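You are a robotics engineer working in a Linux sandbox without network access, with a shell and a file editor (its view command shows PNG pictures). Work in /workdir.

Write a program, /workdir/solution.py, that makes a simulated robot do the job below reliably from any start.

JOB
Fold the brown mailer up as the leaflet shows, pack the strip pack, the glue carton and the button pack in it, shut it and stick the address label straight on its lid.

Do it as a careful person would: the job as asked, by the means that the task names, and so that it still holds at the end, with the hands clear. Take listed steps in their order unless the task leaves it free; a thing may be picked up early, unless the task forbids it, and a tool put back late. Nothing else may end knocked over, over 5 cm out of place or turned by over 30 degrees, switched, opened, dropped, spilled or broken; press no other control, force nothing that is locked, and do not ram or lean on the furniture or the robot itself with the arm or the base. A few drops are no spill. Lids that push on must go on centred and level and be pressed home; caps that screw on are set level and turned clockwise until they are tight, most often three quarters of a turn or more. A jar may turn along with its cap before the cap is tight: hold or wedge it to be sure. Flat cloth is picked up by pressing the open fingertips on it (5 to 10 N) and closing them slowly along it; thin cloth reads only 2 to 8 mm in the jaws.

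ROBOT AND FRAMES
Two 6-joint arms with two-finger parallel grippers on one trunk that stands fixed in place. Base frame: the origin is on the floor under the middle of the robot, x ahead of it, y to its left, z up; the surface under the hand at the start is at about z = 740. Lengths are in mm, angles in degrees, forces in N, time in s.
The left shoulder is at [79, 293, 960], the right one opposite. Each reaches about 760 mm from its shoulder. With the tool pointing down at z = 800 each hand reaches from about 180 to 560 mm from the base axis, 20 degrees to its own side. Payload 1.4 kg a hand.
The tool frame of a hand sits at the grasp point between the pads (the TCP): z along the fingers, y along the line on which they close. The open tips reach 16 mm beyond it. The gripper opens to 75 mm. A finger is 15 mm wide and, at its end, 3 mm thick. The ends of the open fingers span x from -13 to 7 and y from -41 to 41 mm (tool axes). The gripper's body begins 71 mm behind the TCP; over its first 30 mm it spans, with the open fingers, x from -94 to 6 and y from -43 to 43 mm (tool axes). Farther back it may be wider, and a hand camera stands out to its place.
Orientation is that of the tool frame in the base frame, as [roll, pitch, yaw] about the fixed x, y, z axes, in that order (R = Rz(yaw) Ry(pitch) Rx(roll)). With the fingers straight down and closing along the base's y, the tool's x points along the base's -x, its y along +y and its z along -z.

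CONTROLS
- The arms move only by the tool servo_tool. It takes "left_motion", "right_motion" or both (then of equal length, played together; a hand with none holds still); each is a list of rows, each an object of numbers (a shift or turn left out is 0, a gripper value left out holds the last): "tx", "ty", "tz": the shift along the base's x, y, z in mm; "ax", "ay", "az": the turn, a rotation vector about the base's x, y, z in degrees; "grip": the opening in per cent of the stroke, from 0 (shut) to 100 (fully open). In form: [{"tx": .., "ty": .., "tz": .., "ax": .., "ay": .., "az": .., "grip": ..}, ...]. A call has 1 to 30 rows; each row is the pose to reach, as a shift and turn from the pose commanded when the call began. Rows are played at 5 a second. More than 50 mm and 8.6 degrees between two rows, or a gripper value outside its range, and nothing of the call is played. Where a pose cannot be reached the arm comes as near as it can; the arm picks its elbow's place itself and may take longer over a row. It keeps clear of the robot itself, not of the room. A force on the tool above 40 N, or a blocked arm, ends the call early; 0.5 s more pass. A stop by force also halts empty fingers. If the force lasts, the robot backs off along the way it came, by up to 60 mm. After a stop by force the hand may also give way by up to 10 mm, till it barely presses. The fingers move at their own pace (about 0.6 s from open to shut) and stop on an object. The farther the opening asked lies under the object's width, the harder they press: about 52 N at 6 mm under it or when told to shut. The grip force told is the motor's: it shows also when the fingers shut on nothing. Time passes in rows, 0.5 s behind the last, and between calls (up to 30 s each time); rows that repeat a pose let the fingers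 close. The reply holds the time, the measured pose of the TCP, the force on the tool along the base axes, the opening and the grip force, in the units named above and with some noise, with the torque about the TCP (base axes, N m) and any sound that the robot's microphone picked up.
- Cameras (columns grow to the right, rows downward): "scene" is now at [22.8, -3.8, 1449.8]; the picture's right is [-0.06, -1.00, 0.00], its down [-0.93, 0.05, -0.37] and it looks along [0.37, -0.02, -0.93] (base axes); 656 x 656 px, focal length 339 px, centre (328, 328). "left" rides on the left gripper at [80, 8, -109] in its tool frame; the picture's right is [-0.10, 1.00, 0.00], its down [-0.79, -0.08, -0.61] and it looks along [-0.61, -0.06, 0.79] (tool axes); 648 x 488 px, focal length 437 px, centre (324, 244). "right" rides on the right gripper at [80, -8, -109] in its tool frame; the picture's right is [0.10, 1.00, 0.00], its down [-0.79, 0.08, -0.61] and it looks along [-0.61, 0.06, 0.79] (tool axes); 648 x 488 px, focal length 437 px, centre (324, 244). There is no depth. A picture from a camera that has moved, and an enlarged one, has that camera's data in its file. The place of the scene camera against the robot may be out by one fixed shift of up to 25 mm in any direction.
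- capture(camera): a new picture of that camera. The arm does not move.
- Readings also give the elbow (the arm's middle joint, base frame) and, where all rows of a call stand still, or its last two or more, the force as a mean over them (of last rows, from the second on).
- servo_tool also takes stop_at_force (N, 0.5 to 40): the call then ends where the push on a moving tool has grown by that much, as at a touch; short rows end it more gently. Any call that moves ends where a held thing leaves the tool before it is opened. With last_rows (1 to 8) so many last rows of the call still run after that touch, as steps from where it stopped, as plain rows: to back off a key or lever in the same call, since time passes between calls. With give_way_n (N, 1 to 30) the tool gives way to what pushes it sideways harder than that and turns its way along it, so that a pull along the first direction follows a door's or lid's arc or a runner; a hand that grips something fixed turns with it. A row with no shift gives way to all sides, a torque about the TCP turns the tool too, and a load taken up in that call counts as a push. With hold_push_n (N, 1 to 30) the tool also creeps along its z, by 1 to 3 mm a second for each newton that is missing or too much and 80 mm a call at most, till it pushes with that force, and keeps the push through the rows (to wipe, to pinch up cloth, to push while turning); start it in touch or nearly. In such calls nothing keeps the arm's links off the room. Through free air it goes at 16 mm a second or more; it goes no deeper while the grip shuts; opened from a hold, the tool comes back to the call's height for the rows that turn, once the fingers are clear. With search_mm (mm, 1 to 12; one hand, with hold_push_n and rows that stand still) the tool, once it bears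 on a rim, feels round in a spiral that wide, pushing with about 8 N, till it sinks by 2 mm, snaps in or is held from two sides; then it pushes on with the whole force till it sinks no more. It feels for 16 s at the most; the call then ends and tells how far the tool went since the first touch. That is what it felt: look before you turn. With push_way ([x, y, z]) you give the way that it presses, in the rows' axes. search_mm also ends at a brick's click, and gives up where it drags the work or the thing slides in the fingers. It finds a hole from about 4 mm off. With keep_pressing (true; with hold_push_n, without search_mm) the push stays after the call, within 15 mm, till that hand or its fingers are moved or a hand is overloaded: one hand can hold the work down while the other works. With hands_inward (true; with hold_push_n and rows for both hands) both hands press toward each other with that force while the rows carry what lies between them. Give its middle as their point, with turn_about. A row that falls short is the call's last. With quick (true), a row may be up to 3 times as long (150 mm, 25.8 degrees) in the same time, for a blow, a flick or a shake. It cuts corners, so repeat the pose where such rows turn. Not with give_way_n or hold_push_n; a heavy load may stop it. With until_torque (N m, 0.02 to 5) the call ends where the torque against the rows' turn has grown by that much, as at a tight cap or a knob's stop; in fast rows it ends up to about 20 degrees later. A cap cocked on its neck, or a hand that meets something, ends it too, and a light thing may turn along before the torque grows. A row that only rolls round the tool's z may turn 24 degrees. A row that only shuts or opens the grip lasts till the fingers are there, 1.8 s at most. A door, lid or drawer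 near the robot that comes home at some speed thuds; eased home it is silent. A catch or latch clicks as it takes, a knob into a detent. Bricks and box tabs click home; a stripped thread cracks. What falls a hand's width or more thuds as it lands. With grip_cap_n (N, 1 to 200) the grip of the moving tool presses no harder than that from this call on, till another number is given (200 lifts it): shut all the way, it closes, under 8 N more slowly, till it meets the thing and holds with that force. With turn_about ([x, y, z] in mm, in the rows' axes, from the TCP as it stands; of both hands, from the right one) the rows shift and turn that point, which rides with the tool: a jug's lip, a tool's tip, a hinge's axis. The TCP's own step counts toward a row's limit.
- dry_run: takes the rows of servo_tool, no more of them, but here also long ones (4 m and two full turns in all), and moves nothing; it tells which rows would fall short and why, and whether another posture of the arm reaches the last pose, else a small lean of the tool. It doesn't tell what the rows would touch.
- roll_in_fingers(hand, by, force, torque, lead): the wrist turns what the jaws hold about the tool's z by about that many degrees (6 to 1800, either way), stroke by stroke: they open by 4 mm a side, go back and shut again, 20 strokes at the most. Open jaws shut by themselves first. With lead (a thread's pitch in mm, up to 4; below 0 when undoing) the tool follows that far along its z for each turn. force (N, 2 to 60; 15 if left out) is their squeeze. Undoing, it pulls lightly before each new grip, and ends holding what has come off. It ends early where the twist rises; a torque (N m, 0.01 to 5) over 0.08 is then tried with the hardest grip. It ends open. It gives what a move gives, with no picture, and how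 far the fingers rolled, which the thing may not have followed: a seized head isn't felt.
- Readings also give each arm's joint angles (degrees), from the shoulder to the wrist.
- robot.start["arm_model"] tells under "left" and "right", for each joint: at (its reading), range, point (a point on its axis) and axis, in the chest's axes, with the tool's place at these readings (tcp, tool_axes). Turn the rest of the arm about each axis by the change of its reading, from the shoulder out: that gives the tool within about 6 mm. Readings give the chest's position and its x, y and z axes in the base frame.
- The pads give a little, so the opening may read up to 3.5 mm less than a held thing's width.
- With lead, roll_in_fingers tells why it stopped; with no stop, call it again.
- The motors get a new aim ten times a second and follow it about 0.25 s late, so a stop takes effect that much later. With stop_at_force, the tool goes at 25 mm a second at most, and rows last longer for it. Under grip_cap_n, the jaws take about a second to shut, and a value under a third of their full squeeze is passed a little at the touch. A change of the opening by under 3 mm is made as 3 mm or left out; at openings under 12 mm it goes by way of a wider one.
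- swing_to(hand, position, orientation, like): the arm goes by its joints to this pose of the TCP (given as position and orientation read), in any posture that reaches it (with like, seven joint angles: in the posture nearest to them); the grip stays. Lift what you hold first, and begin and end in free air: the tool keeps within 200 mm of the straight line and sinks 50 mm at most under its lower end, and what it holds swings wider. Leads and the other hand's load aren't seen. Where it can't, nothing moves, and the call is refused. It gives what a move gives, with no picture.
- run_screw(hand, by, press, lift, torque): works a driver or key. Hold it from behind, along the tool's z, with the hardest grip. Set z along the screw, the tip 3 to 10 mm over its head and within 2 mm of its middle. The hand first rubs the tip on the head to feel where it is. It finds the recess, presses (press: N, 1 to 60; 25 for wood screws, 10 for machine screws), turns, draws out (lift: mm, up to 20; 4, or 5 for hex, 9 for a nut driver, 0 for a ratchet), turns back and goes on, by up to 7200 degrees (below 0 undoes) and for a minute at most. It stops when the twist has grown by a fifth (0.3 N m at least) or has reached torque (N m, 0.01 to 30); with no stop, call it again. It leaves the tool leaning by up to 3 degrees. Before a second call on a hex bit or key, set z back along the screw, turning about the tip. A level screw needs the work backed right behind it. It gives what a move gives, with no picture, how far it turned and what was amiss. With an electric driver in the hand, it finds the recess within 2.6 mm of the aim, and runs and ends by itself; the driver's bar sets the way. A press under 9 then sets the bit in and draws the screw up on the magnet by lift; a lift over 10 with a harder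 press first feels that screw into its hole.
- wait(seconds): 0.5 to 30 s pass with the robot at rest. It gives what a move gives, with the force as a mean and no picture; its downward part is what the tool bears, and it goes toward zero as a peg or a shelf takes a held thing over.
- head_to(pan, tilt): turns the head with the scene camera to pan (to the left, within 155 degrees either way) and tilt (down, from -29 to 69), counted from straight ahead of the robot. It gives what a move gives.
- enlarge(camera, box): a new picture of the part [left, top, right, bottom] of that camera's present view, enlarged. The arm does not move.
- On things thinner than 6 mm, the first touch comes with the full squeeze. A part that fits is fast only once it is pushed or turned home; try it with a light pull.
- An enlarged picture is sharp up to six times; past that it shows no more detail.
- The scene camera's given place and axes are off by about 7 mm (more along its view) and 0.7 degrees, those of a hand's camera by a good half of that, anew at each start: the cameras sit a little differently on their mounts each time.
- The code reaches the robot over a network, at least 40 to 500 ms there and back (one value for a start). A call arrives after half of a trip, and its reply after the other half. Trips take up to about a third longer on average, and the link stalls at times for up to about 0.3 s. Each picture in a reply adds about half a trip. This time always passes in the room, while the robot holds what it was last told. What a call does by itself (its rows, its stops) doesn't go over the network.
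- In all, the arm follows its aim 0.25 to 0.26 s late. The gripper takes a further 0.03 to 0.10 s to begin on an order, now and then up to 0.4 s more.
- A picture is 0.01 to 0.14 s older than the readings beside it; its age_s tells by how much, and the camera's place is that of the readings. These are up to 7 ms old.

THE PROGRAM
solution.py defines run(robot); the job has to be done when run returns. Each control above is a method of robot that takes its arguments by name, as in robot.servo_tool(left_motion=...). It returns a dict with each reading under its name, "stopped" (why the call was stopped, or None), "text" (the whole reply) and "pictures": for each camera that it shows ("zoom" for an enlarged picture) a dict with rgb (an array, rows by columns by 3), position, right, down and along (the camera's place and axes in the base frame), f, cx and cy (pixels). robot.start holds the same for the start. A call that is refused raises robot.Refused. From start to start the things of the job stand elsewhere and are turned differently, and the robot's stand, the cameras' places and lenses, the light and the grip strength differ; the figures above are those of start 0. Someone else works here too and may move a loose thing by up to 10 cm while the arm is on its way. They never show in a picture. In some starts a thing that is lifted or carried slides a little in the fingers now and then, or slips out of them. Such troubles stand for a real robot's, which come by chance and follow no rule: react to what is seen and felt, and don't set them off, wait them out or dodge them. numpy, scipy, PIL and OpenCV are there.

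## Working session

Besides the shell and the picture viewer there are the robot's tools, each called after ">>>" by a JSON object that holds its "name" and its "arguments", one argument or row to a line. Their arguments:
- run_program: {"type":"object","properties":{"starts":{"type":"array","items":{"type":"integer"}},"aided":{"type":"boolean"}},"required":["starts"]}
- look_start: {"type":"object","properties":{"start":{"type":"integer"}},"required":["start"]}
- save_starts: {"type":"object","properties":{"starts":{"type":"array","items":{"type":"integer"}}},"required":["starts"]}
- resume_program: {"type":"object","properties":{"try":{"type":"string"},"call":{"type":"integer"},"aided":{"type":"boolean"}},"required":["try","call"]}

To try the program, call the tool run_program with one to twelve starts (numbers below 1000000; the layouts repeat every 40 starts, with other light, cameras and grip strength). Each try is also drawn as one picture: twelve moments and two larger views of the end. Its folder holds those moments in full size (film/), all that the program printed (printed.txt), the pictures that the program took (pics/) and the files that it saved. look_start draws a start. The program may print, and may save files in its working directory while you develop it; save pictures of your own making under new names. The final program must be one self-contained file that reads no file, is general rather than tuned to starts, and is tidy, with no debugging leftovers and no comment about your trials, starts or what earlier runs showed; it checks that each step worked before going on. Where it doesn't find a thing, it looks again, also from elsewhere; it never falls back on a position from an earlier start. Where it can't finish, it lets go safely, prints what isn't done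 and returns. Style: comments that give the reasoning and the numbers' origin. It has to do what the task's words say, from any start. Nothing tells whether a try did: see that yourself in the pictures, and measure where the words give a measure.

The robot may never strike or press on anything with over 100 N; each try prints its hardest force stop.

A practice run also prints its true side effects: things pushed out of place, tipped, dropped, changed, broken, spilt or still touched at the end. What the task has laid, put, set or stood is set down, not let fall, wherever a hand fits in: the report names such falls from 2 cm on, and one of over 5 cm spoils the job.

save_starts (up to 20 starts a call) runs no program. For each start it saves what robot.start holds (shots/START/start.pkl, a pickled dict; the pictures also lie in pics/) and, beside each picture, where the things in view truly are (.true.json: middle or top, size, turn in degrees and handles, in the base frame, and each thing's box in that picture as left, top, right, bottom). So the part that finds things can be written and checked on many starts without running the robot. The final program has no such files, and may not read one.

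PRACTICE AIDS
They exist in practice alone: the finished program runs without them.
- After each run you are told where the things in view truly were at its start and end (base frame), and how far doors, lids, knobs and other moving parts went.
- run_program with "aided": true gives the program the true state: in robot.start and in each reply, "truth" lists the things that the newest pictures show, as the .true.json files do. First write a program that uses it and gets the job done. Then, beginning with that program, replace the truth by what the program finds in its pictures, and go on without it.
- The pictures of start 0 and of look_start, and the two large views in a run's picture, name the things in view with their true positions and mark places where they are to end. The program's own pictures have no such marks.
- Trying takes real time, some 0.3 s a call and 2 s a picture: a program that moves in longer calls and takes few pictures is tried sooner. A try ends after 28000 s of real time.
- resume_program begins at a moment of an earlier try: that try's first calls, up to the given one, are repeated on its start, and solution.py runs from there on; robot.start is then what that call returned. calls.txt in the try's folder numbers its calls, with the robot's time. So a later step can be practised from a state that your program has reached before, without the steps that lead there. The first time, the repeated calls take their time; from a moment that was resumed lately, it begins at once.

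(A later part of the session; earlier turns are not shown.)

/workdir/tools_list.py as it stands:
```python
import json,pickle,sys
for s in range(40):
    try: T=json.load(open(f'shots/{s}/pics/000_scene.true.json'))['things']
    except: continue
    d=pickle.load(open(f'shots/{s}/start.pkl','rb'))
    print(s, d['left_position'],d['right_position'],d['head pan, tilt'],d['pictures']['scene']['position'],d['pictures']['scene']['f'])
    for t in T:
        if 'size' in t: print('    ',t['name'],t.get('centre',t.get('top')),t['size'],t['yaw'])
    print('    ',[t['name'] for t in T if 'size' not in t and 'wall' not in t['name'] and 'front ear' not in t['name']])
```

>>> {"name": "run_program", "arguments": {
  "starts": [0],
  "aided": true
}}

```text
start 0: the program ran to its end; ended at 4 s after 7 calls; force stops 0; side effects: none; picture: runs/003_start0/film.png
truly, at the start (base frame, mm): brown mailer middle [429.0, -120.0, 741.0], turned -103.0 degrees; strip pack middle [549.0, 396.0, 757.0], turned -36.0 degrees; brown mailer inside top [433.0, -121.0, 743.0], turned -103.0 degrees; glue carton middle [505.0, 335.0, 757.0], turned -36.0 degrees; button pack middle [461.0, 275.0, 757.0], turned -36.0 degrees; address label middle [430.0, -448.0, 815.0], turned -96.0 degrees; brown mailer left front ear middle [359.0, 34.0, 741.0], turned to -0.0 degrees (shut 90.0, open 0.0); brown mailer left inner wall middle [478.0, 98.0, 741.0], turned to 0.0 degrees (shut 90.0, open 0.0); brown mailer left wall top middle [470.0, 60.0, 741.0], turned to 0.0 degrees (shut 90.0, open 0.0); label feeder middle [463.0, -451.0, 777.0], turned -96.0 degrees; brown mailer right inner wall middle [380.0, -339.0, 741.0], turned to 0.0 degrees (shut 90.0, open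 0.0); brown mailer left outer wall middle [461.0, 21.0, 741.0], turned to 0.0 degrees (shut 90.0, open 0.0); order picking board middle [505.0, 335.0, 744.0], turned -36.0 degrees; brown mailer right wall top middle [389.0, -301.0, 741.0], turned to 0.0 degrees (shut 90.0, open 0.0); brown mailer right front ear middle [300.0, -230.0, 741.0], turned to -0.0 degrees (shut 90.0, open 0.0); brown mailer right outer wall middle [398.0, -262.0, 741.0], turned to 0.0 degrees (shut 90.0, open 0.0)
truly, at the end (base frame, mm): brown mailer middle [429.0, -120.0, 741.0], turned -103.0 degrees; strip pack middle [549.0, 396.0, 757.0], turned -36.0 degrees; brown mailer inside top [433.0, -121.0, 743.0], turned -103.0 degrees; glue carton middle [505.0, 335.0, 757.0], turned -36.0 degrees; button pack middle [461.0, 275.0, 757.0], turned -36.0 degrees; address label middle [430.0, -448.0, 815.0], turned -96.0 degrees; brown mailer left front ear middle [359.0, 34.0, 741.0], turned to -0.0 degrees (shut 90.0, open 0.0); brown mailer left inner wall middle [478.0, 98.0, 741.0], turned to 0.0 degrees (shut 90.0, open 0.0); brown mailer left wall top middle [470.0, 60.0, 741.0], turned to 0.0 degrees (shut 90.0, open 0.0); label feeder middle [463.0, -451.0, 777.0], turned -96.0 degrees; brown mailer right inner wall middle [380.0, -339.0, 741.0], turned to 0.0 degrees (shut 90.0, open 0.0); brown mailer left outer wall middle [461.0, 21.0, 741.0], turned to 0.0 degrees (shut 90.0, open 0.0); order picking board middle [505.0, 335.0, 744.0], turned -36.0 degrees; brown mailer right wall top middle [389.0, -301.0, 741.0], turned to 0.0 degrees (shut 90.0, open 0.0); brown mailer right front ear middle [300.0, -230.0, 741.0], turned to -0.0 degrees (shut 90.0, open 0.0); brown mailer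 right outer wall middle [398.0, -262.0, 741.0], turned to 0.0 degrees (shut 90.0, open 0.0)
truly, parts that move: brown mailer left front ear turns from 90 (shut) to 0 (open) degrees: -0 at the start, -0 to -0 on the way, -0 at the end; brown mailer left inner wall turns from 90 (shut) to 0 (open) degrees: 0 at the start, 0 to 0 on the way, 0 at the end; brown mailer left wall top turns from 90 (shut) to 0 (open) degrees: 0 at the start, 0 to 0 on the way, 0 at the end; brown mailer right inner wall turns from 90 (shut) to 0 (open) degrees: 0 at the start, 0 to 0 on the way, 0 at the end; brown mailer left outer wall turns from 90 (shut) to 0 (open) degrees: 0 at the start, 0 to 0 on the way, 0 at the end; brown mailer right wall top turns from 90 (shut) to 0 (open) degrees: 0 at the start, 0 to 0 on the way, 0 at the end; brown mailer right front ear turns from 90 (shut) to 0 (open) degrees: -0 at the start, -0 to -0 on the way, -0 at the end; brown mailer right outer wall turns from 90 (shut) to 0 (open) degrees: 0 at the start, 0 to 0 on the way, 0 at the end
 [749.0, 765.0]}
{'name': 'brown mailer inside', 'top': [433.0, -121.0, 743.0], 'size': [172.0, 106.0], 'yaw': -103.0}
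{'name': 'glue carton', 'centre': [505.0, 335.0, 757.0], 'size': [92.0, 30.0, 17.0], 'yaw': -36.0, 'tilt': 0, 'foot_top_z': [749.0, 766.0]}
{'name': 'button pack', 'centre': [461.0, 275.0, 757.0], 'size': [56.0, 42.0, 16.0], 'yaw': -36.0, 'tilt': 0, 'foot_top_z': [749.0, 765.0]}
{'name': 'address label', 'centre': [430.0, -448.0, 815.0], 'size': [62.0, 100.0, 0.0], 'yaw': -96.0, 'tilt': 0, 'foot_top_z': [814.0, 816.0]}
{'name': 'brown mailer left front ear', 'centre': [359.0, 34.0, 741.0], 'handles': [[369.0, 57.0, 741.0]], 'moves': 'turns', 'axis': [0.98, -0.22, 0.0], 'pivot': [351.0, 5.0, 741.0], 'now': -0.0, 'shut_open': [90.0, 0.0]}
{'name': 'brown mailer left inner wall', 'centre': [478.0, 98.0, 741.0], 'handles': [[484.0, 126.0, 741.0]], 'moves': 'turns', 'axis': [0.98, -0.22, 0.0], 'pivot': [470.0, 63.0, 741.0], 'now': 0.0, 'shut_open': [90.0, 0.0]}
{'name': 'brown mailer left wall top', 'centre': [470.0, 60.0, 741.0], 'moves': 'turns', 'axis': [0.98, -0.22, 0.0], 'pivot': [469.0, 57.0, 741.0], 'now': 0.0, 'shut_open': [90.0, 0.0]}
{'name': 'label feeder', 'centre': [463.0, -451.0, 777.0], 'size': [120.0, 118.0, 75.0], 'yaw': -96.0, 'tilt': 0, 'foot_top_z': [740.0, 815.0]}
{'name': 'brown mailer right inner wall', 'centre': [380.0, -339.0, 741.0], 'handles': [[374.0, -367.0, 741.0]], 'moves': 'turns', 'axis': [-0.98, 0.22, 0.0], 'pivot': [388.0, -304.0, 741.0], 'now': 0.0, 'shut_open': [90.0, 0.0]}
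{'name': 'brown mailer left outer wall', 'centre': [461.0, 21.0, 741.0], 'moves': 'turns', 'axis': [0.98, -0.22, 0.0], 'pivot': [453.0, -15.0, 741.0], 'now': 0.0, 'shut_open': [90.0, 0.0]}
{'name': 'order picking board', 'centre': [505.0, 335.0, 744.0], 'size': [150.0, 230.0, 9.0], 'yaw': -36.0, 'tilt': 0, 'foot_top_z': [740.0, 749.0]}
{'name': 'brown mailer right wall top', 'centre': [389.0, -301.0, 741.0], 'moves': 'turns', 'axis': [-0.98, 0.22, 0.0], 'pivot': [390.0, -297.0, 741.0], 'now': 0.0, 'shut_open': [90.0, 0.0]}
{'name': 'brown mailer right front ear', 'centre': [300.0, -230.0, 741.0], 'handles': [[299.0, -254.0, 741.0]], 'moves': 'turns', 'axis': [-0.98, 0.22, 0.0], 'pivot': [305.0, -200.0, 741.0], 'now': -0.0, 'shut_open': [90.0, 0.0]}
{'name': 'brown mailer right outer wall', 'centre': [398.0, -262.0, 741.0], 'moves': 'turns', 'axis': [-0.98, 0.22, 0.0], 'pivot': [406.0, -226.0, 741.0], 'now': 0.0, 'shut_open': [90.0, 0.0]}
```

```bash
cd /workdir; ls -R runs/003_start0; head -c 2500 runs/003_start0/printed.txt; cat runs/003_start0/calls.txt
```

```text
runs/003_start0:
calls.txt
feeder.png
film
film.png
leaf.png
leaf1.png
leaf2.png
leaf3.png
leaf4.png
mailer.png
pics
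printed.txt
solution.py

runs/003_start0/film:
00_0s.png
01_0s.png
02_0s.png
03_0s.png
04_0s.png
05_0s.png
06_4s.png
07_4s.png
08_4s.png
09_4s.png
10_4s.png
11_4s.png

runs/003_start0/pics:
000_left.json
000_left.png
000_right.json
000_right.png
000_scene.json
000_scene.png
001_zoom.json
001_zoom.png
002_zoom.json
002_zoom.png
003_zoom.json
003_zoom.png
004_zoom.json
004_zoom.png
005_zoom.json
005_zoom.png
006_zoom.json
006_zoom.png
007_zoom.json
007_zoom.png
leaf (656, 656, 3) {'position': array([  22.8,   -3.8, 1449.8]), 'right': array([-0.0564, -0.9984,  0.    ]), 'down': array([-0.9273,  0.0523, -0.3705]), 'along': array([ 0.37  , -0.0209, -0.9288]), 'f': 1083.9, 'cx': 281.6, 'cy': 1049.6, 'age_s': 0.042}
3.20 times; it has an f, cx and cy of its own
leaf1 (656, 656, 3) {'position': array([  22.8,   -3.8, 1449.8]), 'right': array([-0.0563, -0.9984,  0.    ]), 'down': array([-0.9273,  0.0523, -0.3705]), 'along': array([ 0.37  , -0.0209, -0.9288]), 'f': 2777.5, 'cx': 656.0, 'cy': 2464.1, 'age_s': 0.038}
leaf2 (656, 656, 3) {'position': array([  22.8,   -3.8, 1449.8]), 'right': array([-0.0563, -0.9984,  0.    ]), 'down': array([-0.9273,  0.0523, -0.3705]), 'along': array([ 0.37  , -0.0209, -0.9288]), 'f': 1851.6, 'cx': 54.7, 'cy': 1765.7, 'age_s': 0.04}
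leaf3 (656, 656, 3) {'position': array([  22.8,   -3.8, 1449.8]), 'right': array([-0.0563, -0.9984,  0.    ]), 'down': array([-0.9273,  0.0523, -0.3705]), 'along': array([ 0.37  , -0.0209, -0.9288]), 'f': 2116.2, 'cx': 456.1, 'cy': 1546.3, 'age_s': 0.036}
leaf4 (656, 656, 3) {'position': array([  22.8,   -3.8, 1449.8]), 'right': array([-0.0563, -0.9984,  0.    ]), 'down': array([-0.9273,  0.0523, -0.3705]), 'along': array([ 0.37  , -0.0209, -0.9288]), 'f': 2116.2, 'cx': 18.7, 'cy': 1546.3, 'age_s': 0.021}
mailer (656, 656, 3) {'position': array([  22.8,   -3.8, 1449.8]), 'right': array([-0.0563, -0.9984,  0.    ]), 'down': array([-0.9273,  0.0523, -0.3705]), 'along': array([ 0.37  , -0.0209, -0.9288]), 'f': 925.8, 'cx': 213.2, 'cy': 541.2, 'age_s': 0.037}
feeder (656, 656, 3) {'position': array([  22.8,   -3.8, 1449.8]), 'right': array([-0.0563, -0.9984,  0.    ]), 'down': array([-0.9273,  0.0523, -0.3705]), 'along': array([ 0.37  , -0.0209, -0.9288]), 'f': 2338.9, 'cx': -946.0, 'cy': 883.9, 'age_s': 0.016}
{'name': 'brown mailer', 'centre': [429.0, -120.0, 741.0], 'size': [216.0, 133.0, 3.0], 'yaw': -103.0, 'tilt': 0, 'foot_top_z': [740.0, 743.0]}
{'name': 'strip pack', 'centre': [549.0, 396.0, 757.0], 'size': [125.0, 36.0, 16.0], 'yaw': -36.0, 'tilt': 0, 'foot_top_z': [749.0, 765.0]}
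{'name': 'brown mailer inside', 'top': [433.0, -121.0, 743.0], 'size': [172.0, 106.0], 'yaw': -103.0}
{'name': 'glue carton', 'centre': [505.0, 335.0, 757.0], 'size': [92.0, 30.0, 17.0], 'yaw': -36.0, 'tilt': 0, 'foot_top_z': [749.0, 766.0]}
{'name': 'button pack', 'centre': [461.0, 275.0, 757.0], 'size': [56.0, 42.0, 16.0], 'yaw': -36.0, 'tilt': 0, 'foot_top_z': [749.0, 765.0]}
1 0.2 s enlarge
2 0.8 s enlarge
3 1.5 s enlarge
4 2.1 s enlarge
5 2.7 s enlarge
6 3.4 s enlarge
7 4.1 s enlarge
```

View /workdir/runs/003_start0/film.png

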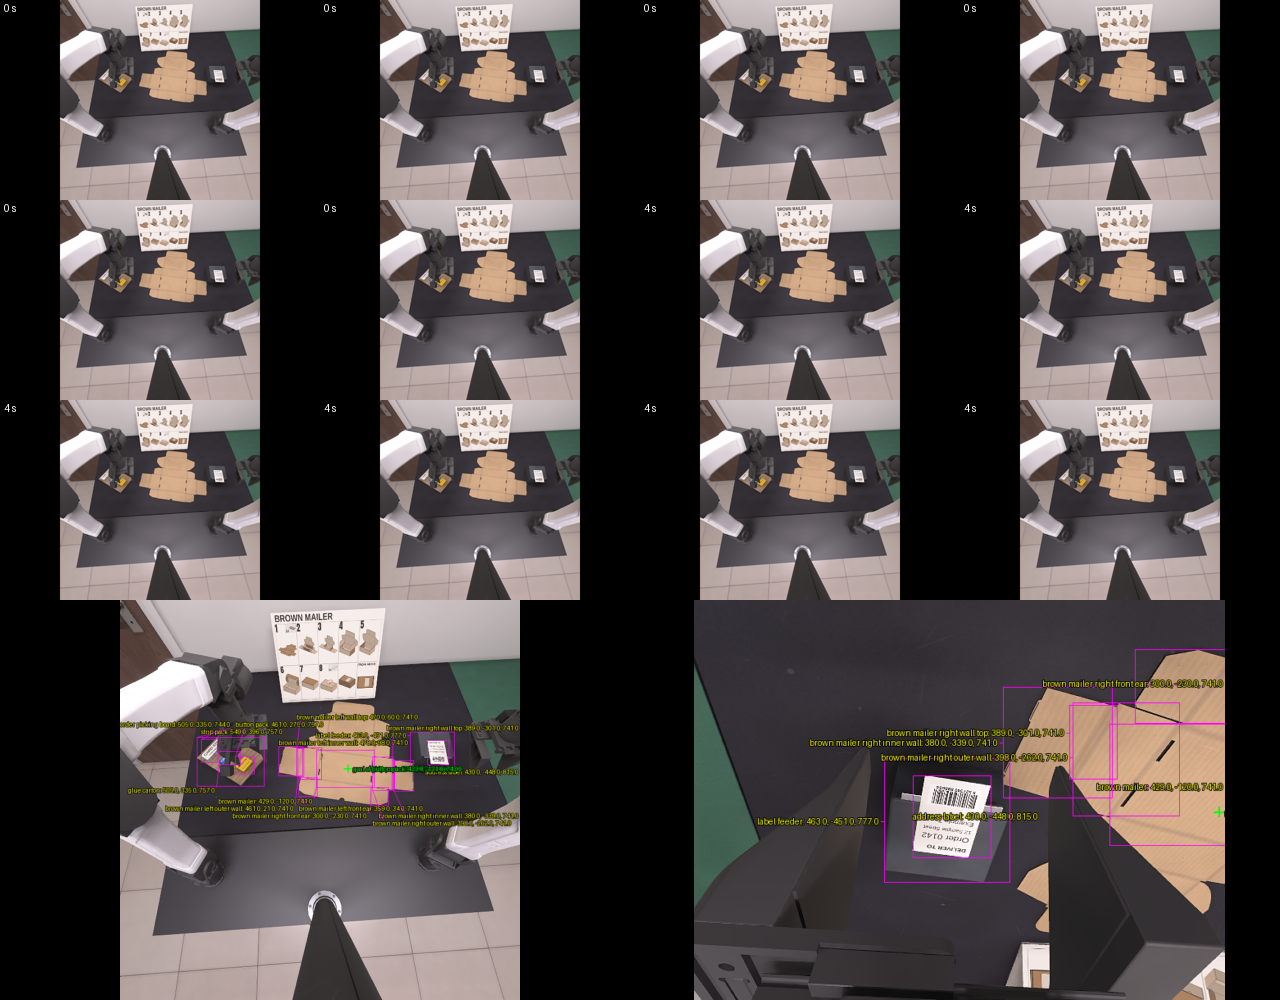

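View /workdir/runs/003_start0/leaf.png

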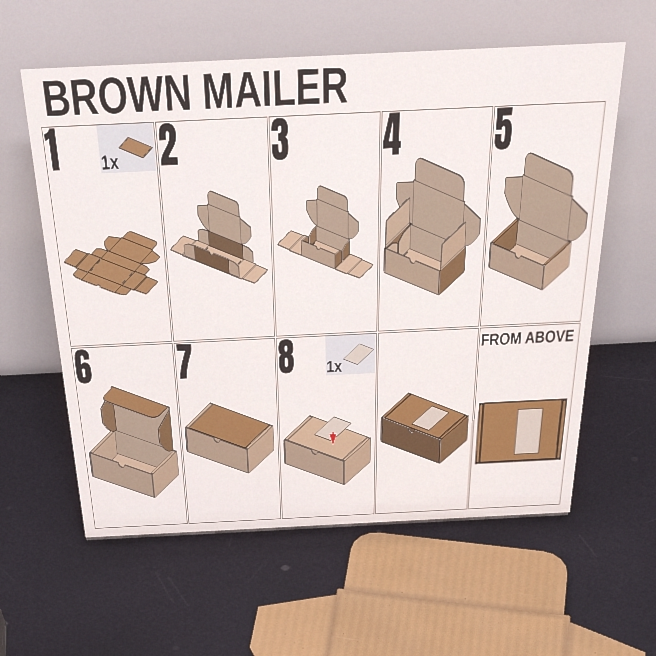

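View /workdir/runs/003_start0/leaf1.png

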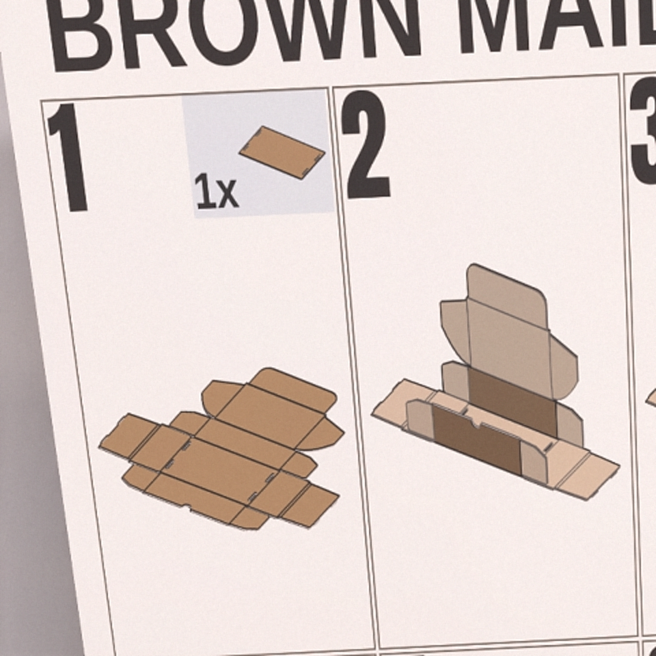

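View /workdir/runs/003_start0/leaf2.png

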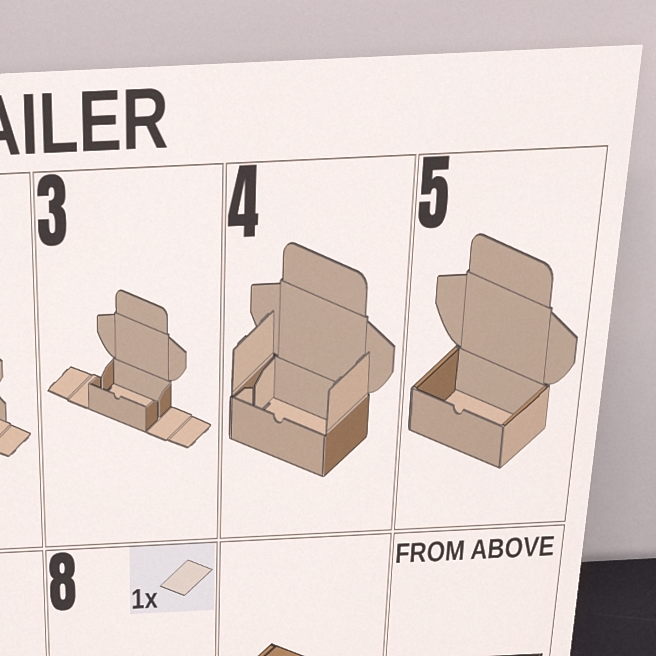

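View /workdir/runs/003_start0/leaf3.png

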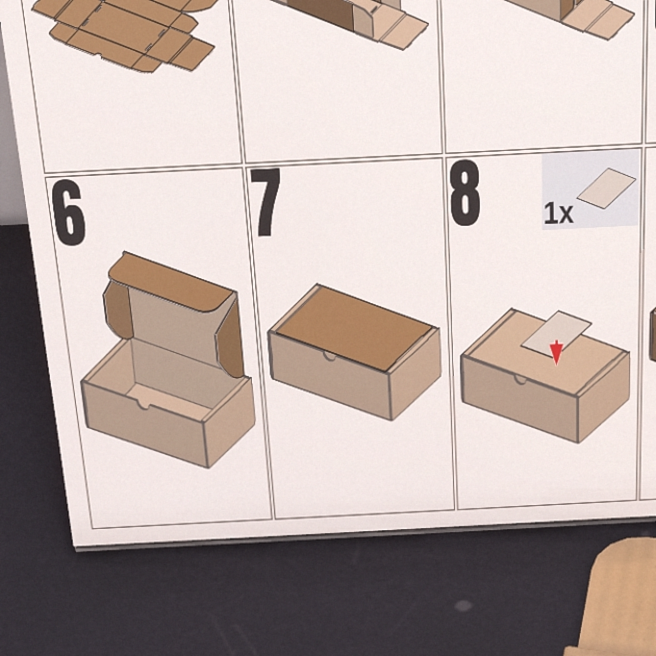

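View /workdir/runs/003_start0/leaf4.png

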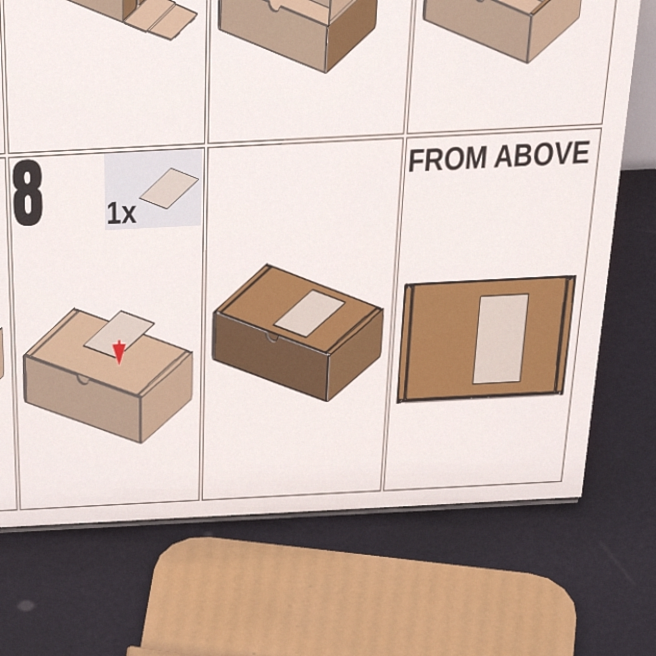

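View /workdir/runs/003_start0/mailer.png

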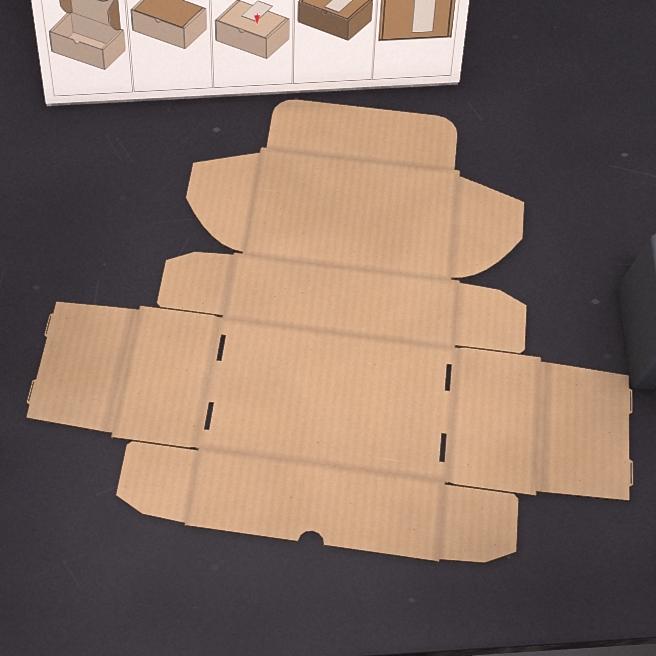

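View /workdir/runs/003_start0/feeder.png

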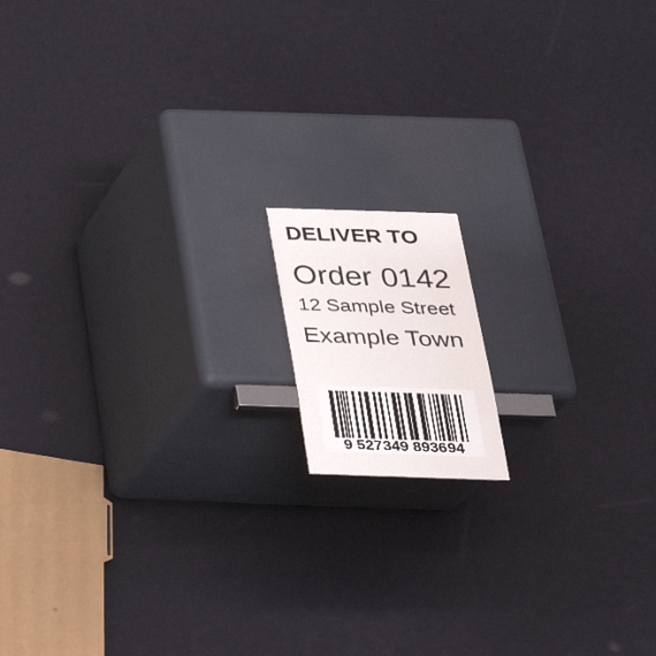

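```bash
cd /workdir; mkdir -p v; cat > mont.py <<'E'
import sys,pickle
from PIL import Image, ImageDraw
ss=[int(a) for a in sys.argv[2:]]
W=Image.new('RGB',(4*440,((len(ss)+3)//4)*330))
for i,s in enumerate(ss):
    d=pickle.load(open(f'shots/{s}/start.pkl','rb'))
    im=Image.fromarray(d['pictures']['scene']['rgb']).crop((0,0,656,492)).resize((440,330))
    ImageDraw.Draw(im).text((5,5),str(s),fill=(255,0,0))
    W.paste(im,(i%4*440,i//4*330))
W.save(sys.argv[1])
E
python3 mont.py v/m1.png 1 2 3 4 7 10 14 18 20 24 34 38
```

```text
(no output)
```

View /workdir/v/m1.png

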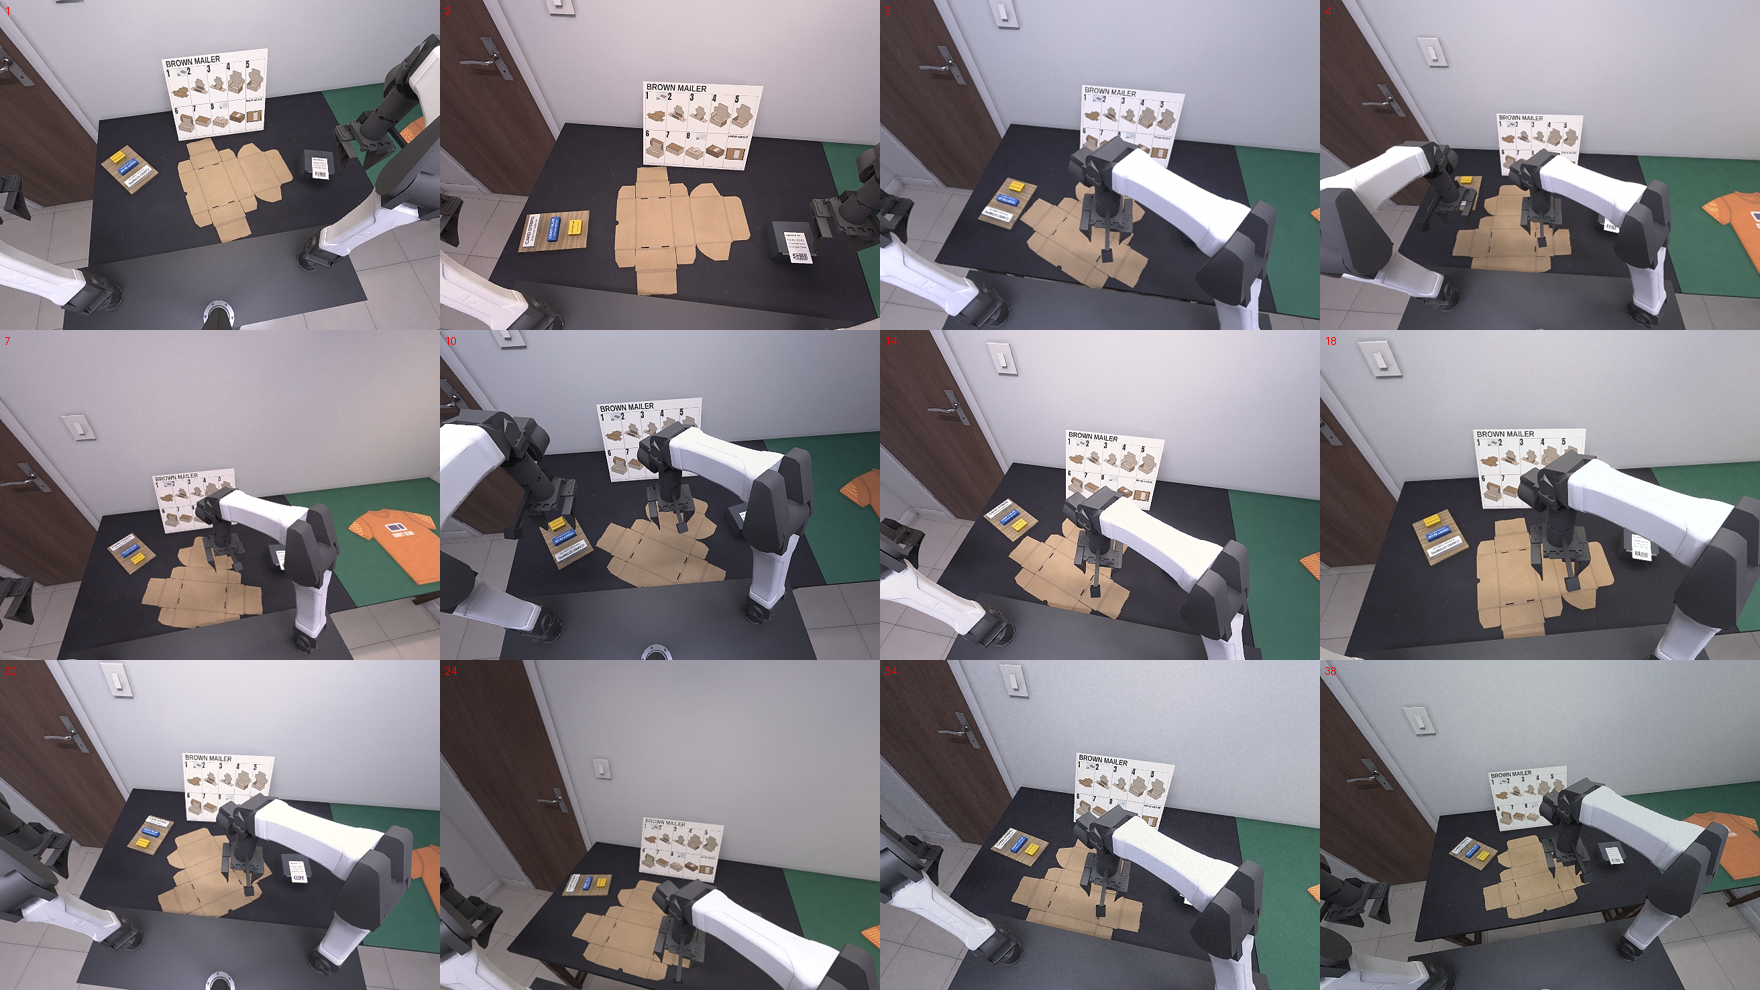

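```bash
cd /workdir; cat > geo.py <<'E'
import json,glob,numpy as np,collections
D=collections.defaultdict(list)
for s in range(40):
    T={}
    for c in ['scene','left','right']:
        for t in json.load(open(f'shots/{s}/pics/000_{c}.true.json'))['things']: T[t['name']]=t
    m=T['brown mailer']; a=np.radians(m['yaw']+90); R=np.array([[np.cos(a),-np.sin(a),0],[np.sin(a),np.cos(a),0],[0,0,1]])
    c=np.array(m['centre']); c[2]=740
    for n,t in T.items():
        if n.startswith('brown mailer '):
            for k in ['centre','pivot','top']:
                if k in t: D[n,k].append(R.T@(np.array(t[k])-c))
            if 'handles' in t: D[n,'h'].append(R.T@(np.array(t['handles'][0])-c))
            if 'axis' in t: D[n,'axis'].append(R.T@np.array(t['axis'])); D[n,'so'].append(t['shut_open']+[t['now']])
for k in sorted(D): print(k[0][13:],k[1],len(D[k]),np.mean(D[k],0).round(1),np.std(D[k],0).max().round(1))
E
python3 geo.py
cat > rect.py <<'E'
import json,numpy as np,cv2
p=json.load(open('runs/003_start0/pics/006_zoom.json')); im=cv2.imread('runs/003_start0/pics/006_zoom.png')
a=np.radians(-13); S=2
U,V=np.meshgrid(np.arange(360,-160,-1/S),np.arange(290,-290,-1/S),indexing='ij')
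P=np.stack([429+U*np.cos(a)-V*np.sin(a),-120+U*np.sin(a)+V*np.cos(a),U*0+743],-1)-p['position']
z=P@p['along']; x=P@p['right']/z*p['f']+p['cx']; y=P@p['down']/z*p['f']+p['cy']
o=cv2.remap(im,x.astype('f'),y.astype('f'),cv2.INTER_CUBIC)
for u in range(-150,360,50):
    cv2.line(o,(0,(360-u)*S),(12,(360-u)*S),(0,255,0)); cv2.putText(o,str(u),(14,(360-u)*S),0,.4,(0,255,0))
for v in range(-250,290,50):
    cv2.line(o,((290-v)*S,0),((290-v)*S,12),(0,255,0)); cv2.putText(o,str(v),((290-v)*S,24),0,.4,(0,255,0))
cv2.imwrite('v/rect.png',o)
E
python3 rect.py
```

```text
back wall axis 28 [ 0. -1.  0.] 0.0
back wall centre 28 [103.2  -0.    1. ] 0.5
back wall pivot 28 [66.6 -0.1  1. ] 0.5
back wall so 28 [90.  0.  0.] 0.0
front wall axis 33 [-0.  1.  0.] 0.0
front wall centre 33 [-1.027e+02  1.000e-01  1.000e+00] 0.6
front wall pivot 33 [-66.4   0.1   1. ] 0.5
front wall so 33 [90.  0.  0.] 0.0
inside top 40 [4.  0.1 3. ] 0.5
left back ear axis 13 [1. 0. 0.] 0.0
left back ear centre 13 [101.7 135.2   1. ] 0.8
left back ear h 13 [ 97.6 159.6   1. ] 0.8
left back ear pivot 13 [103.8 105.1   1. ] 0.7
left back ear so 13 [90.  0.  0.] 0.0
left front ear axis 28 [1. 0. 0.] 0.0
left front ear centre 28 [-101.7  135.2    1. ] 0.7
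left front ear h 28 [-97.8 159.5   1. ] 1.0
left front ear pivot 28 [-103.8  104.9    1. ] 0.6
left front ear so 28 [90.  0.  0.] 0.0
left inner wall axis 18 [1. 0. 0.] 0.0
left inner wall centre 18 [ -0.  224.2   1. ] 1.0
left inner wall h 18 [ -0.3 252.5   1. ] 1.1
left inner wall pivot 18 [-1.000e-01  1.882e+02  1.000e+00] 0.7
left inner wall so 18 [90.  0.  0.] 0.0
left outer wall axis 26 [1. 0. 0.] 0.0
left outer wall centre 26 [-1.00e-01  1.45e+02  1.00e+00] 0.8
left outer wall pivot 26 [  0.  108.3   1. ] 0.7
left outer wall so 26 [90.  0.  0.] 0.0
left wall top axis 24 [1. 0. 0.] 0.0
left wall top centre 24 [-1.000e-01  1.849e+02  1.000e+00] 0.8
left wall top pivot 24 [ -0.2 181.3   1. ] 0.8
left wall top so 24 [90.  0.  0.] 0.0
lid axis 7 [-0. -1.  0.] 0.0
lid centre 7 [204.6  -0.8   1. ] 1.2
lid pivot 7 [139.6  -0.3   1. ] 0.9
lid so 7 [90.  0.  0.] 0.0
right back ear axis 34 [-1. -0.  0.] 0.0
right back ear centre 34 [ 101.7 -135.1    1. ] 0.8
right back ear h 34 [  97.9 -159.4    1. ] 0.8
right back ear pivot 34 [ 103.9 -104.8    1. ] 0.7
right back ear so 34 [90.  0.  0.] 0.0
right front ear axis 37 [-1. -0.  0.] 0.0
right front ear centre 37 [-101.6 -135.1    1. ] 0.7
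right front ear h 37 [ -97.7 -159.4    1. ] 0.9
right front ear pivot 37 [-103.7 -104.9    1. ] 0.6
right front ear so 37 [90.  0.  0.] 0.0
right inner wall axis 30 [-1. -0.  0.] 0.0
right inner wall centre 30 [ 1.000e-01 -2.242e+02  1.000e+00] 1.1
right inner wall h 30 [ 1.000e-01 -2.524e+02  1.000e+00] 1.3
right inner wall pivot 30 [   0.2 -188.2    1. ] 1.0
right inner wall so 30 [90.  0.  0.] 0.0
right lid wing axis 12 [-1.  0.  0.] 0.0
right lid wing centre 12 [ 205.  -125.1    1. ] 1.1
right lid wing h 12 [ 218.1 -153.6    1. ] 1.2
right lid wing pivot 12 [202.7 -97.6   1. ] 0.9
right lid wing so 12 [90.  0.  0.] 0.0
right outer wall axis 39 [-1. -0.  0.] 0.0
right outer wall centre 39 [  -0.  -145.1    1. ] 0.8
right outer wall pivot 39 [   0.2 -108.4    1. ] 0.8
right outer wall so 39 [90.  0.  0.] 0.0
right wall top axis 38 [-1. -0.  0.] 0.0
right wall top centre 38 [ 1.000e-01 -1.849e+02  1.000e+00] 0.9
right wall top pivot 38 [   0.  -181.3    1. ] 1.0
right wall top so 38 [90.  0.  0.] 0.0
tuck flap axis 3 [-0. -1.  0.] 0.0
tuck flap centre 3 [302.4  -1.1   1. ] 0.9
tuck flap h 3 [327.3  -1.2   1. ] 1.0
tuck flap pivot 3 [269.1  -0.8   1. ] 0.5
tuck flap so 3 [90.  0.  0.] 0.0
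```

View /workdir/v/rect.png

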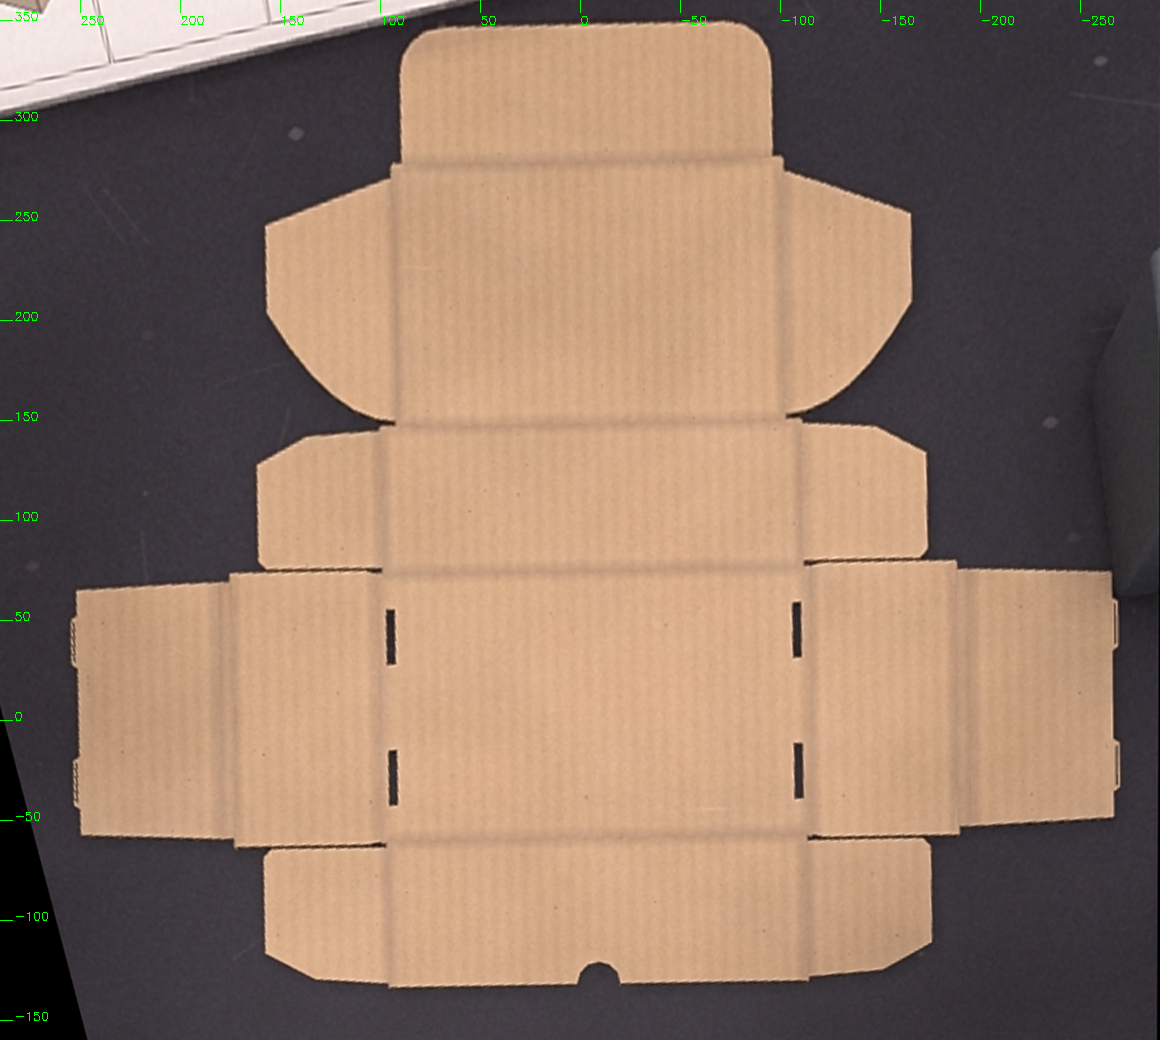

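```bash
cd /workdir
cat > solution.py <<'E'
import numpy as np, pickle
from scipy.spatial.transform import Rotation as Ro
def run(robot):
    print([m for m in dir(robot) if not m.startswith('_')])
    r=robot.dry_run(left_motion=[{'tx':50,'tz':-100},{'tx':500,'tz':-100}]); print(r.keys()); print(r['text'])
    r=robot.servo_tool(left_motion=[{'tx':0,'ty':-30*i,'tz':0} for i in range(1,5)]); print(r.keys(), r['pictures'].keys()); print(r['text'])
    r=robot.wait(seconds=1); print(r['left_position'],r['left_orientation'],r['left_force'])
    r=robot.servo_tool(left_motion=[{'tx':0,'ty':30*i,'tz':0} for i in range(1,5)]); print(r['left_position'],r['left_orientation'],r['left_force'])
    r=robot.swing_to(hand='left',position=[350,100,900],orientation=[180,0,180]); print(r['text'])
    r=robot.capture(camera='left'); print(r['text'][:300], r.keys())
    r=robot.servo_tool(left_motion=[{'grip':0}]); print(r['left_position'],r['left_orientation'],r['left_force'],r['left_finger_gap'],r['left_grasp_force'])
    r=robot.capture(camera='left')
    r=robot.servo_tool(left_motion=[{'tz':-10*i} for i in range(1,20)],stop_at_force=8); print(r['text'])
    r=robot.wait(seconds=1); print(r['left_position'],r['left_orientation'],r['left_force'])
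    r=robot.capture(camera='left')
    r=robot.head_to(pan=0,tilt=60); print(r['head pan, tilt'],r['pictures'].keys())
E
```

```text
(no output)
```

>>> {"name": "run_program", "arguments": {
  "starts": [0]
}}

```text
start 0: the program ran to its end; ended at 19 s after 12 calls; force stops 0; side effects: none; picture: runs/004_start0/film.png
truly, at the start (base frame, mm): brown mailer middle [429.0, -120.0, 741.0], turned -103.0 degrees; strip pack middle [549.0, 396.0, 757.0], turned -36.0 degrees; brown mailer inside top [433.0, -121.0, 743.0], turned -103.0 degrees; glue carton middle [505.0, 335.0, 757.0], turned -36.0 degrees; button pack middle [461.0, 275.0, 757.0], turned -36.0 degrees; address label middle [430.0, -448.0, 815.0], turned -96.0 degrees; brown mailer left front ear middle [359.0, 34.0, 741.0], turned to -0.0 degrees (shut 90.0, open 0.0); brown mailer left inner wall middle [478.0, 98.0, 741.0], turned to 0.0 degrees (shut 90.0, open 0.0); brown mailer left wall top middle [470.0, 60.0, 741.0], turned to 0.0 degrees (shut 90.0, open 0.0); label feeder middle [463.0, -451.0, 777.0], turned -96.0 degrees; brown mailer right inner wall middle [380.0, -339.0, 741.0], turned to 0.0 degrees (shut 90.0, open 0.0); brown mailer left outer wall middle [461.0, 21.0, 741.0], turned to 0.0 degrees (shut 90.0, open 0.0); order picking board middle [505.0, 335.0, 744.0], turned -36.0 degrees; brown mailer right wall top middle [389.0, -301.0, 741.0], turned to 0.0 degrees (shut 90.0, open 0.0); brown mailer right front ear middle [300.0, -230.0, 741.0], turned to -0.0 degrees (shut 90.0, open 0.0); brown mailer right outer wall middle [398.0, -262.0, 741.0], turned to 0.0 degrees (shut 90.0, open 0.0)
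truly, at the end (base frame, mm): brown mailer middle [429.0, -120.0, 741.0], turned -103.0 degrees; brown mailer inside top [433.0, -121.0, 743.0], turned -103.0 degrees; button pack middle [461.0, 275.0, 757.0], turned -36.0 degrees; address label middle [430.0, -448.0, 815.0], turned -96.0 degrees; brown mailer left front ear middle [359.0, 34.0, 741.0], turned to -0.0 degrees (shut 90.0, open 0.0); brown mailer left wall top middle [470.0, 60.0, 741.0], turned to 0.0 degrees (shut 90.0, open 0.0); brown mailer left inner wall middle [478.0, 98.0, 741.0], turned to 0.0 degrees (shut 90.0, open 0.0); brown mailer left outer wall middle [461.0, 21.0, 741.0], turned to 0.0 degrees (shut 90.0, open 0.0); brown mailer front wall middle [329.0, -98.0, 741.0], turned to 0.0 degrees (shut 90.0, open 0.0); brown mailer left back ear middle [558.0, -11.0, 741.0], turned to 0.0 degrees (shut 90.0, open 0.0); label feeder middle [463.0, -451.0, 777.0], turned -96.0 degrees; brown mailer right inner wall middle [380.0, -339.0, 741.0], turned to 0.0 degrees (shut 90.0, open 0.0); order picking board middle [505.0, 335.0, 744.0], turned -36.0 degrees; brown mailer back wall middle [530.0, -143.0, 741.0], turned to -0.0 degrees (shut 90.0, open 0.0); brown mailer right wall top middle [389.0, -301.0, 741.0], turned to 0.0 degrees (shut 90.0, open 0.0); brown mailer right front ear middle [300.0, -230.0, 741.0], turned to -0.0 degrees (shut 90.0, open 0.0)
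truly, parts that move: brown mailer left front ear turns from 90 (shut) to 0 (open) degrees: -0 at the start, -0 to -0 on the way, -0 at the end; brown mailer left inner wall turns from 90 (shut) to 0 (open) degrees: 0 at the start, 0 to 0 on the way, 0 at the end; brown mailer left wall top turns from 90 (shut) to 0 (open) degrees: 0 at the start, 0 to 0 on the way, 0 at the end; brown mailer right inner wall turns from 90 (shut) to 0 (open) degrees: 0 at the start, 0 to 0 on the way, 0 at the end; brown mailer left outer wall turns from 90 (shut) to 0 (open) degrees: 0 at the start, 0 to 0 on the way, 0 at the end; brown mailer right wall top turns from 90 (shut) to 0 (open) degrees: 0 at the start, 0 to 0 on the way, 0 at the end; brown mailer right front ear turns from 90 (shut) to 0 (open) degrees: -0 at the start, -0 to -0 on the way, -0 at the end; brown mailer right outer wall turns from 90 (shut) to 0 (open) degrees: 0 at the start, 0 to 0 on the way, 0 at the end
eft_elbow: [182.7, 213.9, 1190.0]
right_position: [267.9, -450.0, 978.4]
right_orientation: [-179.3, -1.5, 179.2]
right_force: [-1.1, 0.1, 0.6]
right_ft_torque: [0.0, -0.02, 0.02]
right_finger_gap: 75.0
right_grasp_force: 0.1
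right_joint angles: [-30.1, 5.5, 0.0, 99.4, 76.0, 91.4, -29.2]
right_elbow: [99.1, -322.9, 1222.9]
left joints allow a turn about the tool's z of: [160.0, -80.0]
chest position: [-0.1, -0.0, 960.1]
chest axes: [[1.0, 0.0, 0.0], [0.0, 1.0, 0.0], [0.0, 0.0, 1.0]]
head pan, tilt: [-3.2, 68.3]
[350.6, 68.0, 953.1] [-179.8, 1.2, 178.9] [-8.4, 6.6, -5.0]
[348.1, 184.8, 951.9] [178.6, -1.6, -178.9] [7.9, -3.6, 2.3]
t: 6.2
left_position: [343.4, 105.9, 904.1]
left_orientation: [178.8, -1.1, 177.9]
left_force: [-1.6, 0.0, 1.1]
left_ft_torque: [0.18, 0.08, -0.09]
left_finger_gap: 75.0
left_grasp_force: 0.1
left_joint angles: [31.1, 27.2, 0.0, 88.2, 66.1, 90.5, 29.0]
left_elbow: [181.3, 227.0, 1194.8]
right_position: [267.9, -450.0, 978.4]
right_orientation: [-179.3, -1.5, 179.2]
right_force: [0.1, -0.4, 0.4]
right_ft_torque: [0.03, -0.01, -0.03]
right_finger_gap: 75.0
right_grasp_force: 0.0
right_joint angles: [-30.1, 5.5, 0.0, 99.4, 76.0, 91.4, -29.2]
right_elbow: [99.1, -322.9, 1222.9]
chest position: [-0.1, -0.1, 960.1]
chest axes: [[1.0, 0.0, 0.0], [0.0, 1.0, 0.0001], [0.0, -0.0001, 1.0]]
head pan, tilt: [-3.2, 68.3]
taken dict_keys(['stopped', 'text', 'taken', 'pictures'])
[346.5, 102.7, 903.2] [179.3, -0.3, 179.3] [-2.2, 0.6, 1.4] 0.0 39.3
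t: 15.8
left_position: [352.4, 97.1, 756.1]
left_orientation: [179.9, 0.7, 179.3]
left_force: [0.1, 0.4, 0.5]
left_ft_torque: [0.04, -0.11, -0.02]
left_finger_gap: 0.0
left_grasp_force: 39.0
left_joint angles: [31.4, 41.8, 0.0, 101.3, 36.3, 90.5, 30.6]
left_elbow: [226.9, 198.1, 1156.9]
right_position: [267.9, -450.0, 978.4]
right_orientation: [-179.3, -1.5, 179.2]
right_force: [0.8, -0.2, -0.3]
right_ft_torque: [0.03, 0.0, -0.01]
right_finger_gap: 75.0
right_grasp_force: 0.0
right_joint angles: [-30.1, 5.5, 0.0, 99.4, 76.0, 91.4, -29.2]
right_elbow: [99.1, -322.9, 1222.9]
left joints allow a turn about the tool's z of: [150.0, -90.0]
chest position: [-0.1, -0.0, 960.1]
chest axes: [[1.0, 0.0, 0.0], [0.0, 1.0, 0.0], [0.0, 0.0, 1.0]]
head pan, tilt: [-3.2, 68.3]
stopped in row 17 (left hand): the force on the tool changed by as much as was asked; the commanded pose now lies on the row's line, as far along as the tool got
[352.4, 97.1, 756.1] [179.9, 0.7, 179.3] [-1.0, 0.0, 0.8]
[0.0, 60.1] dict_keys([])
```

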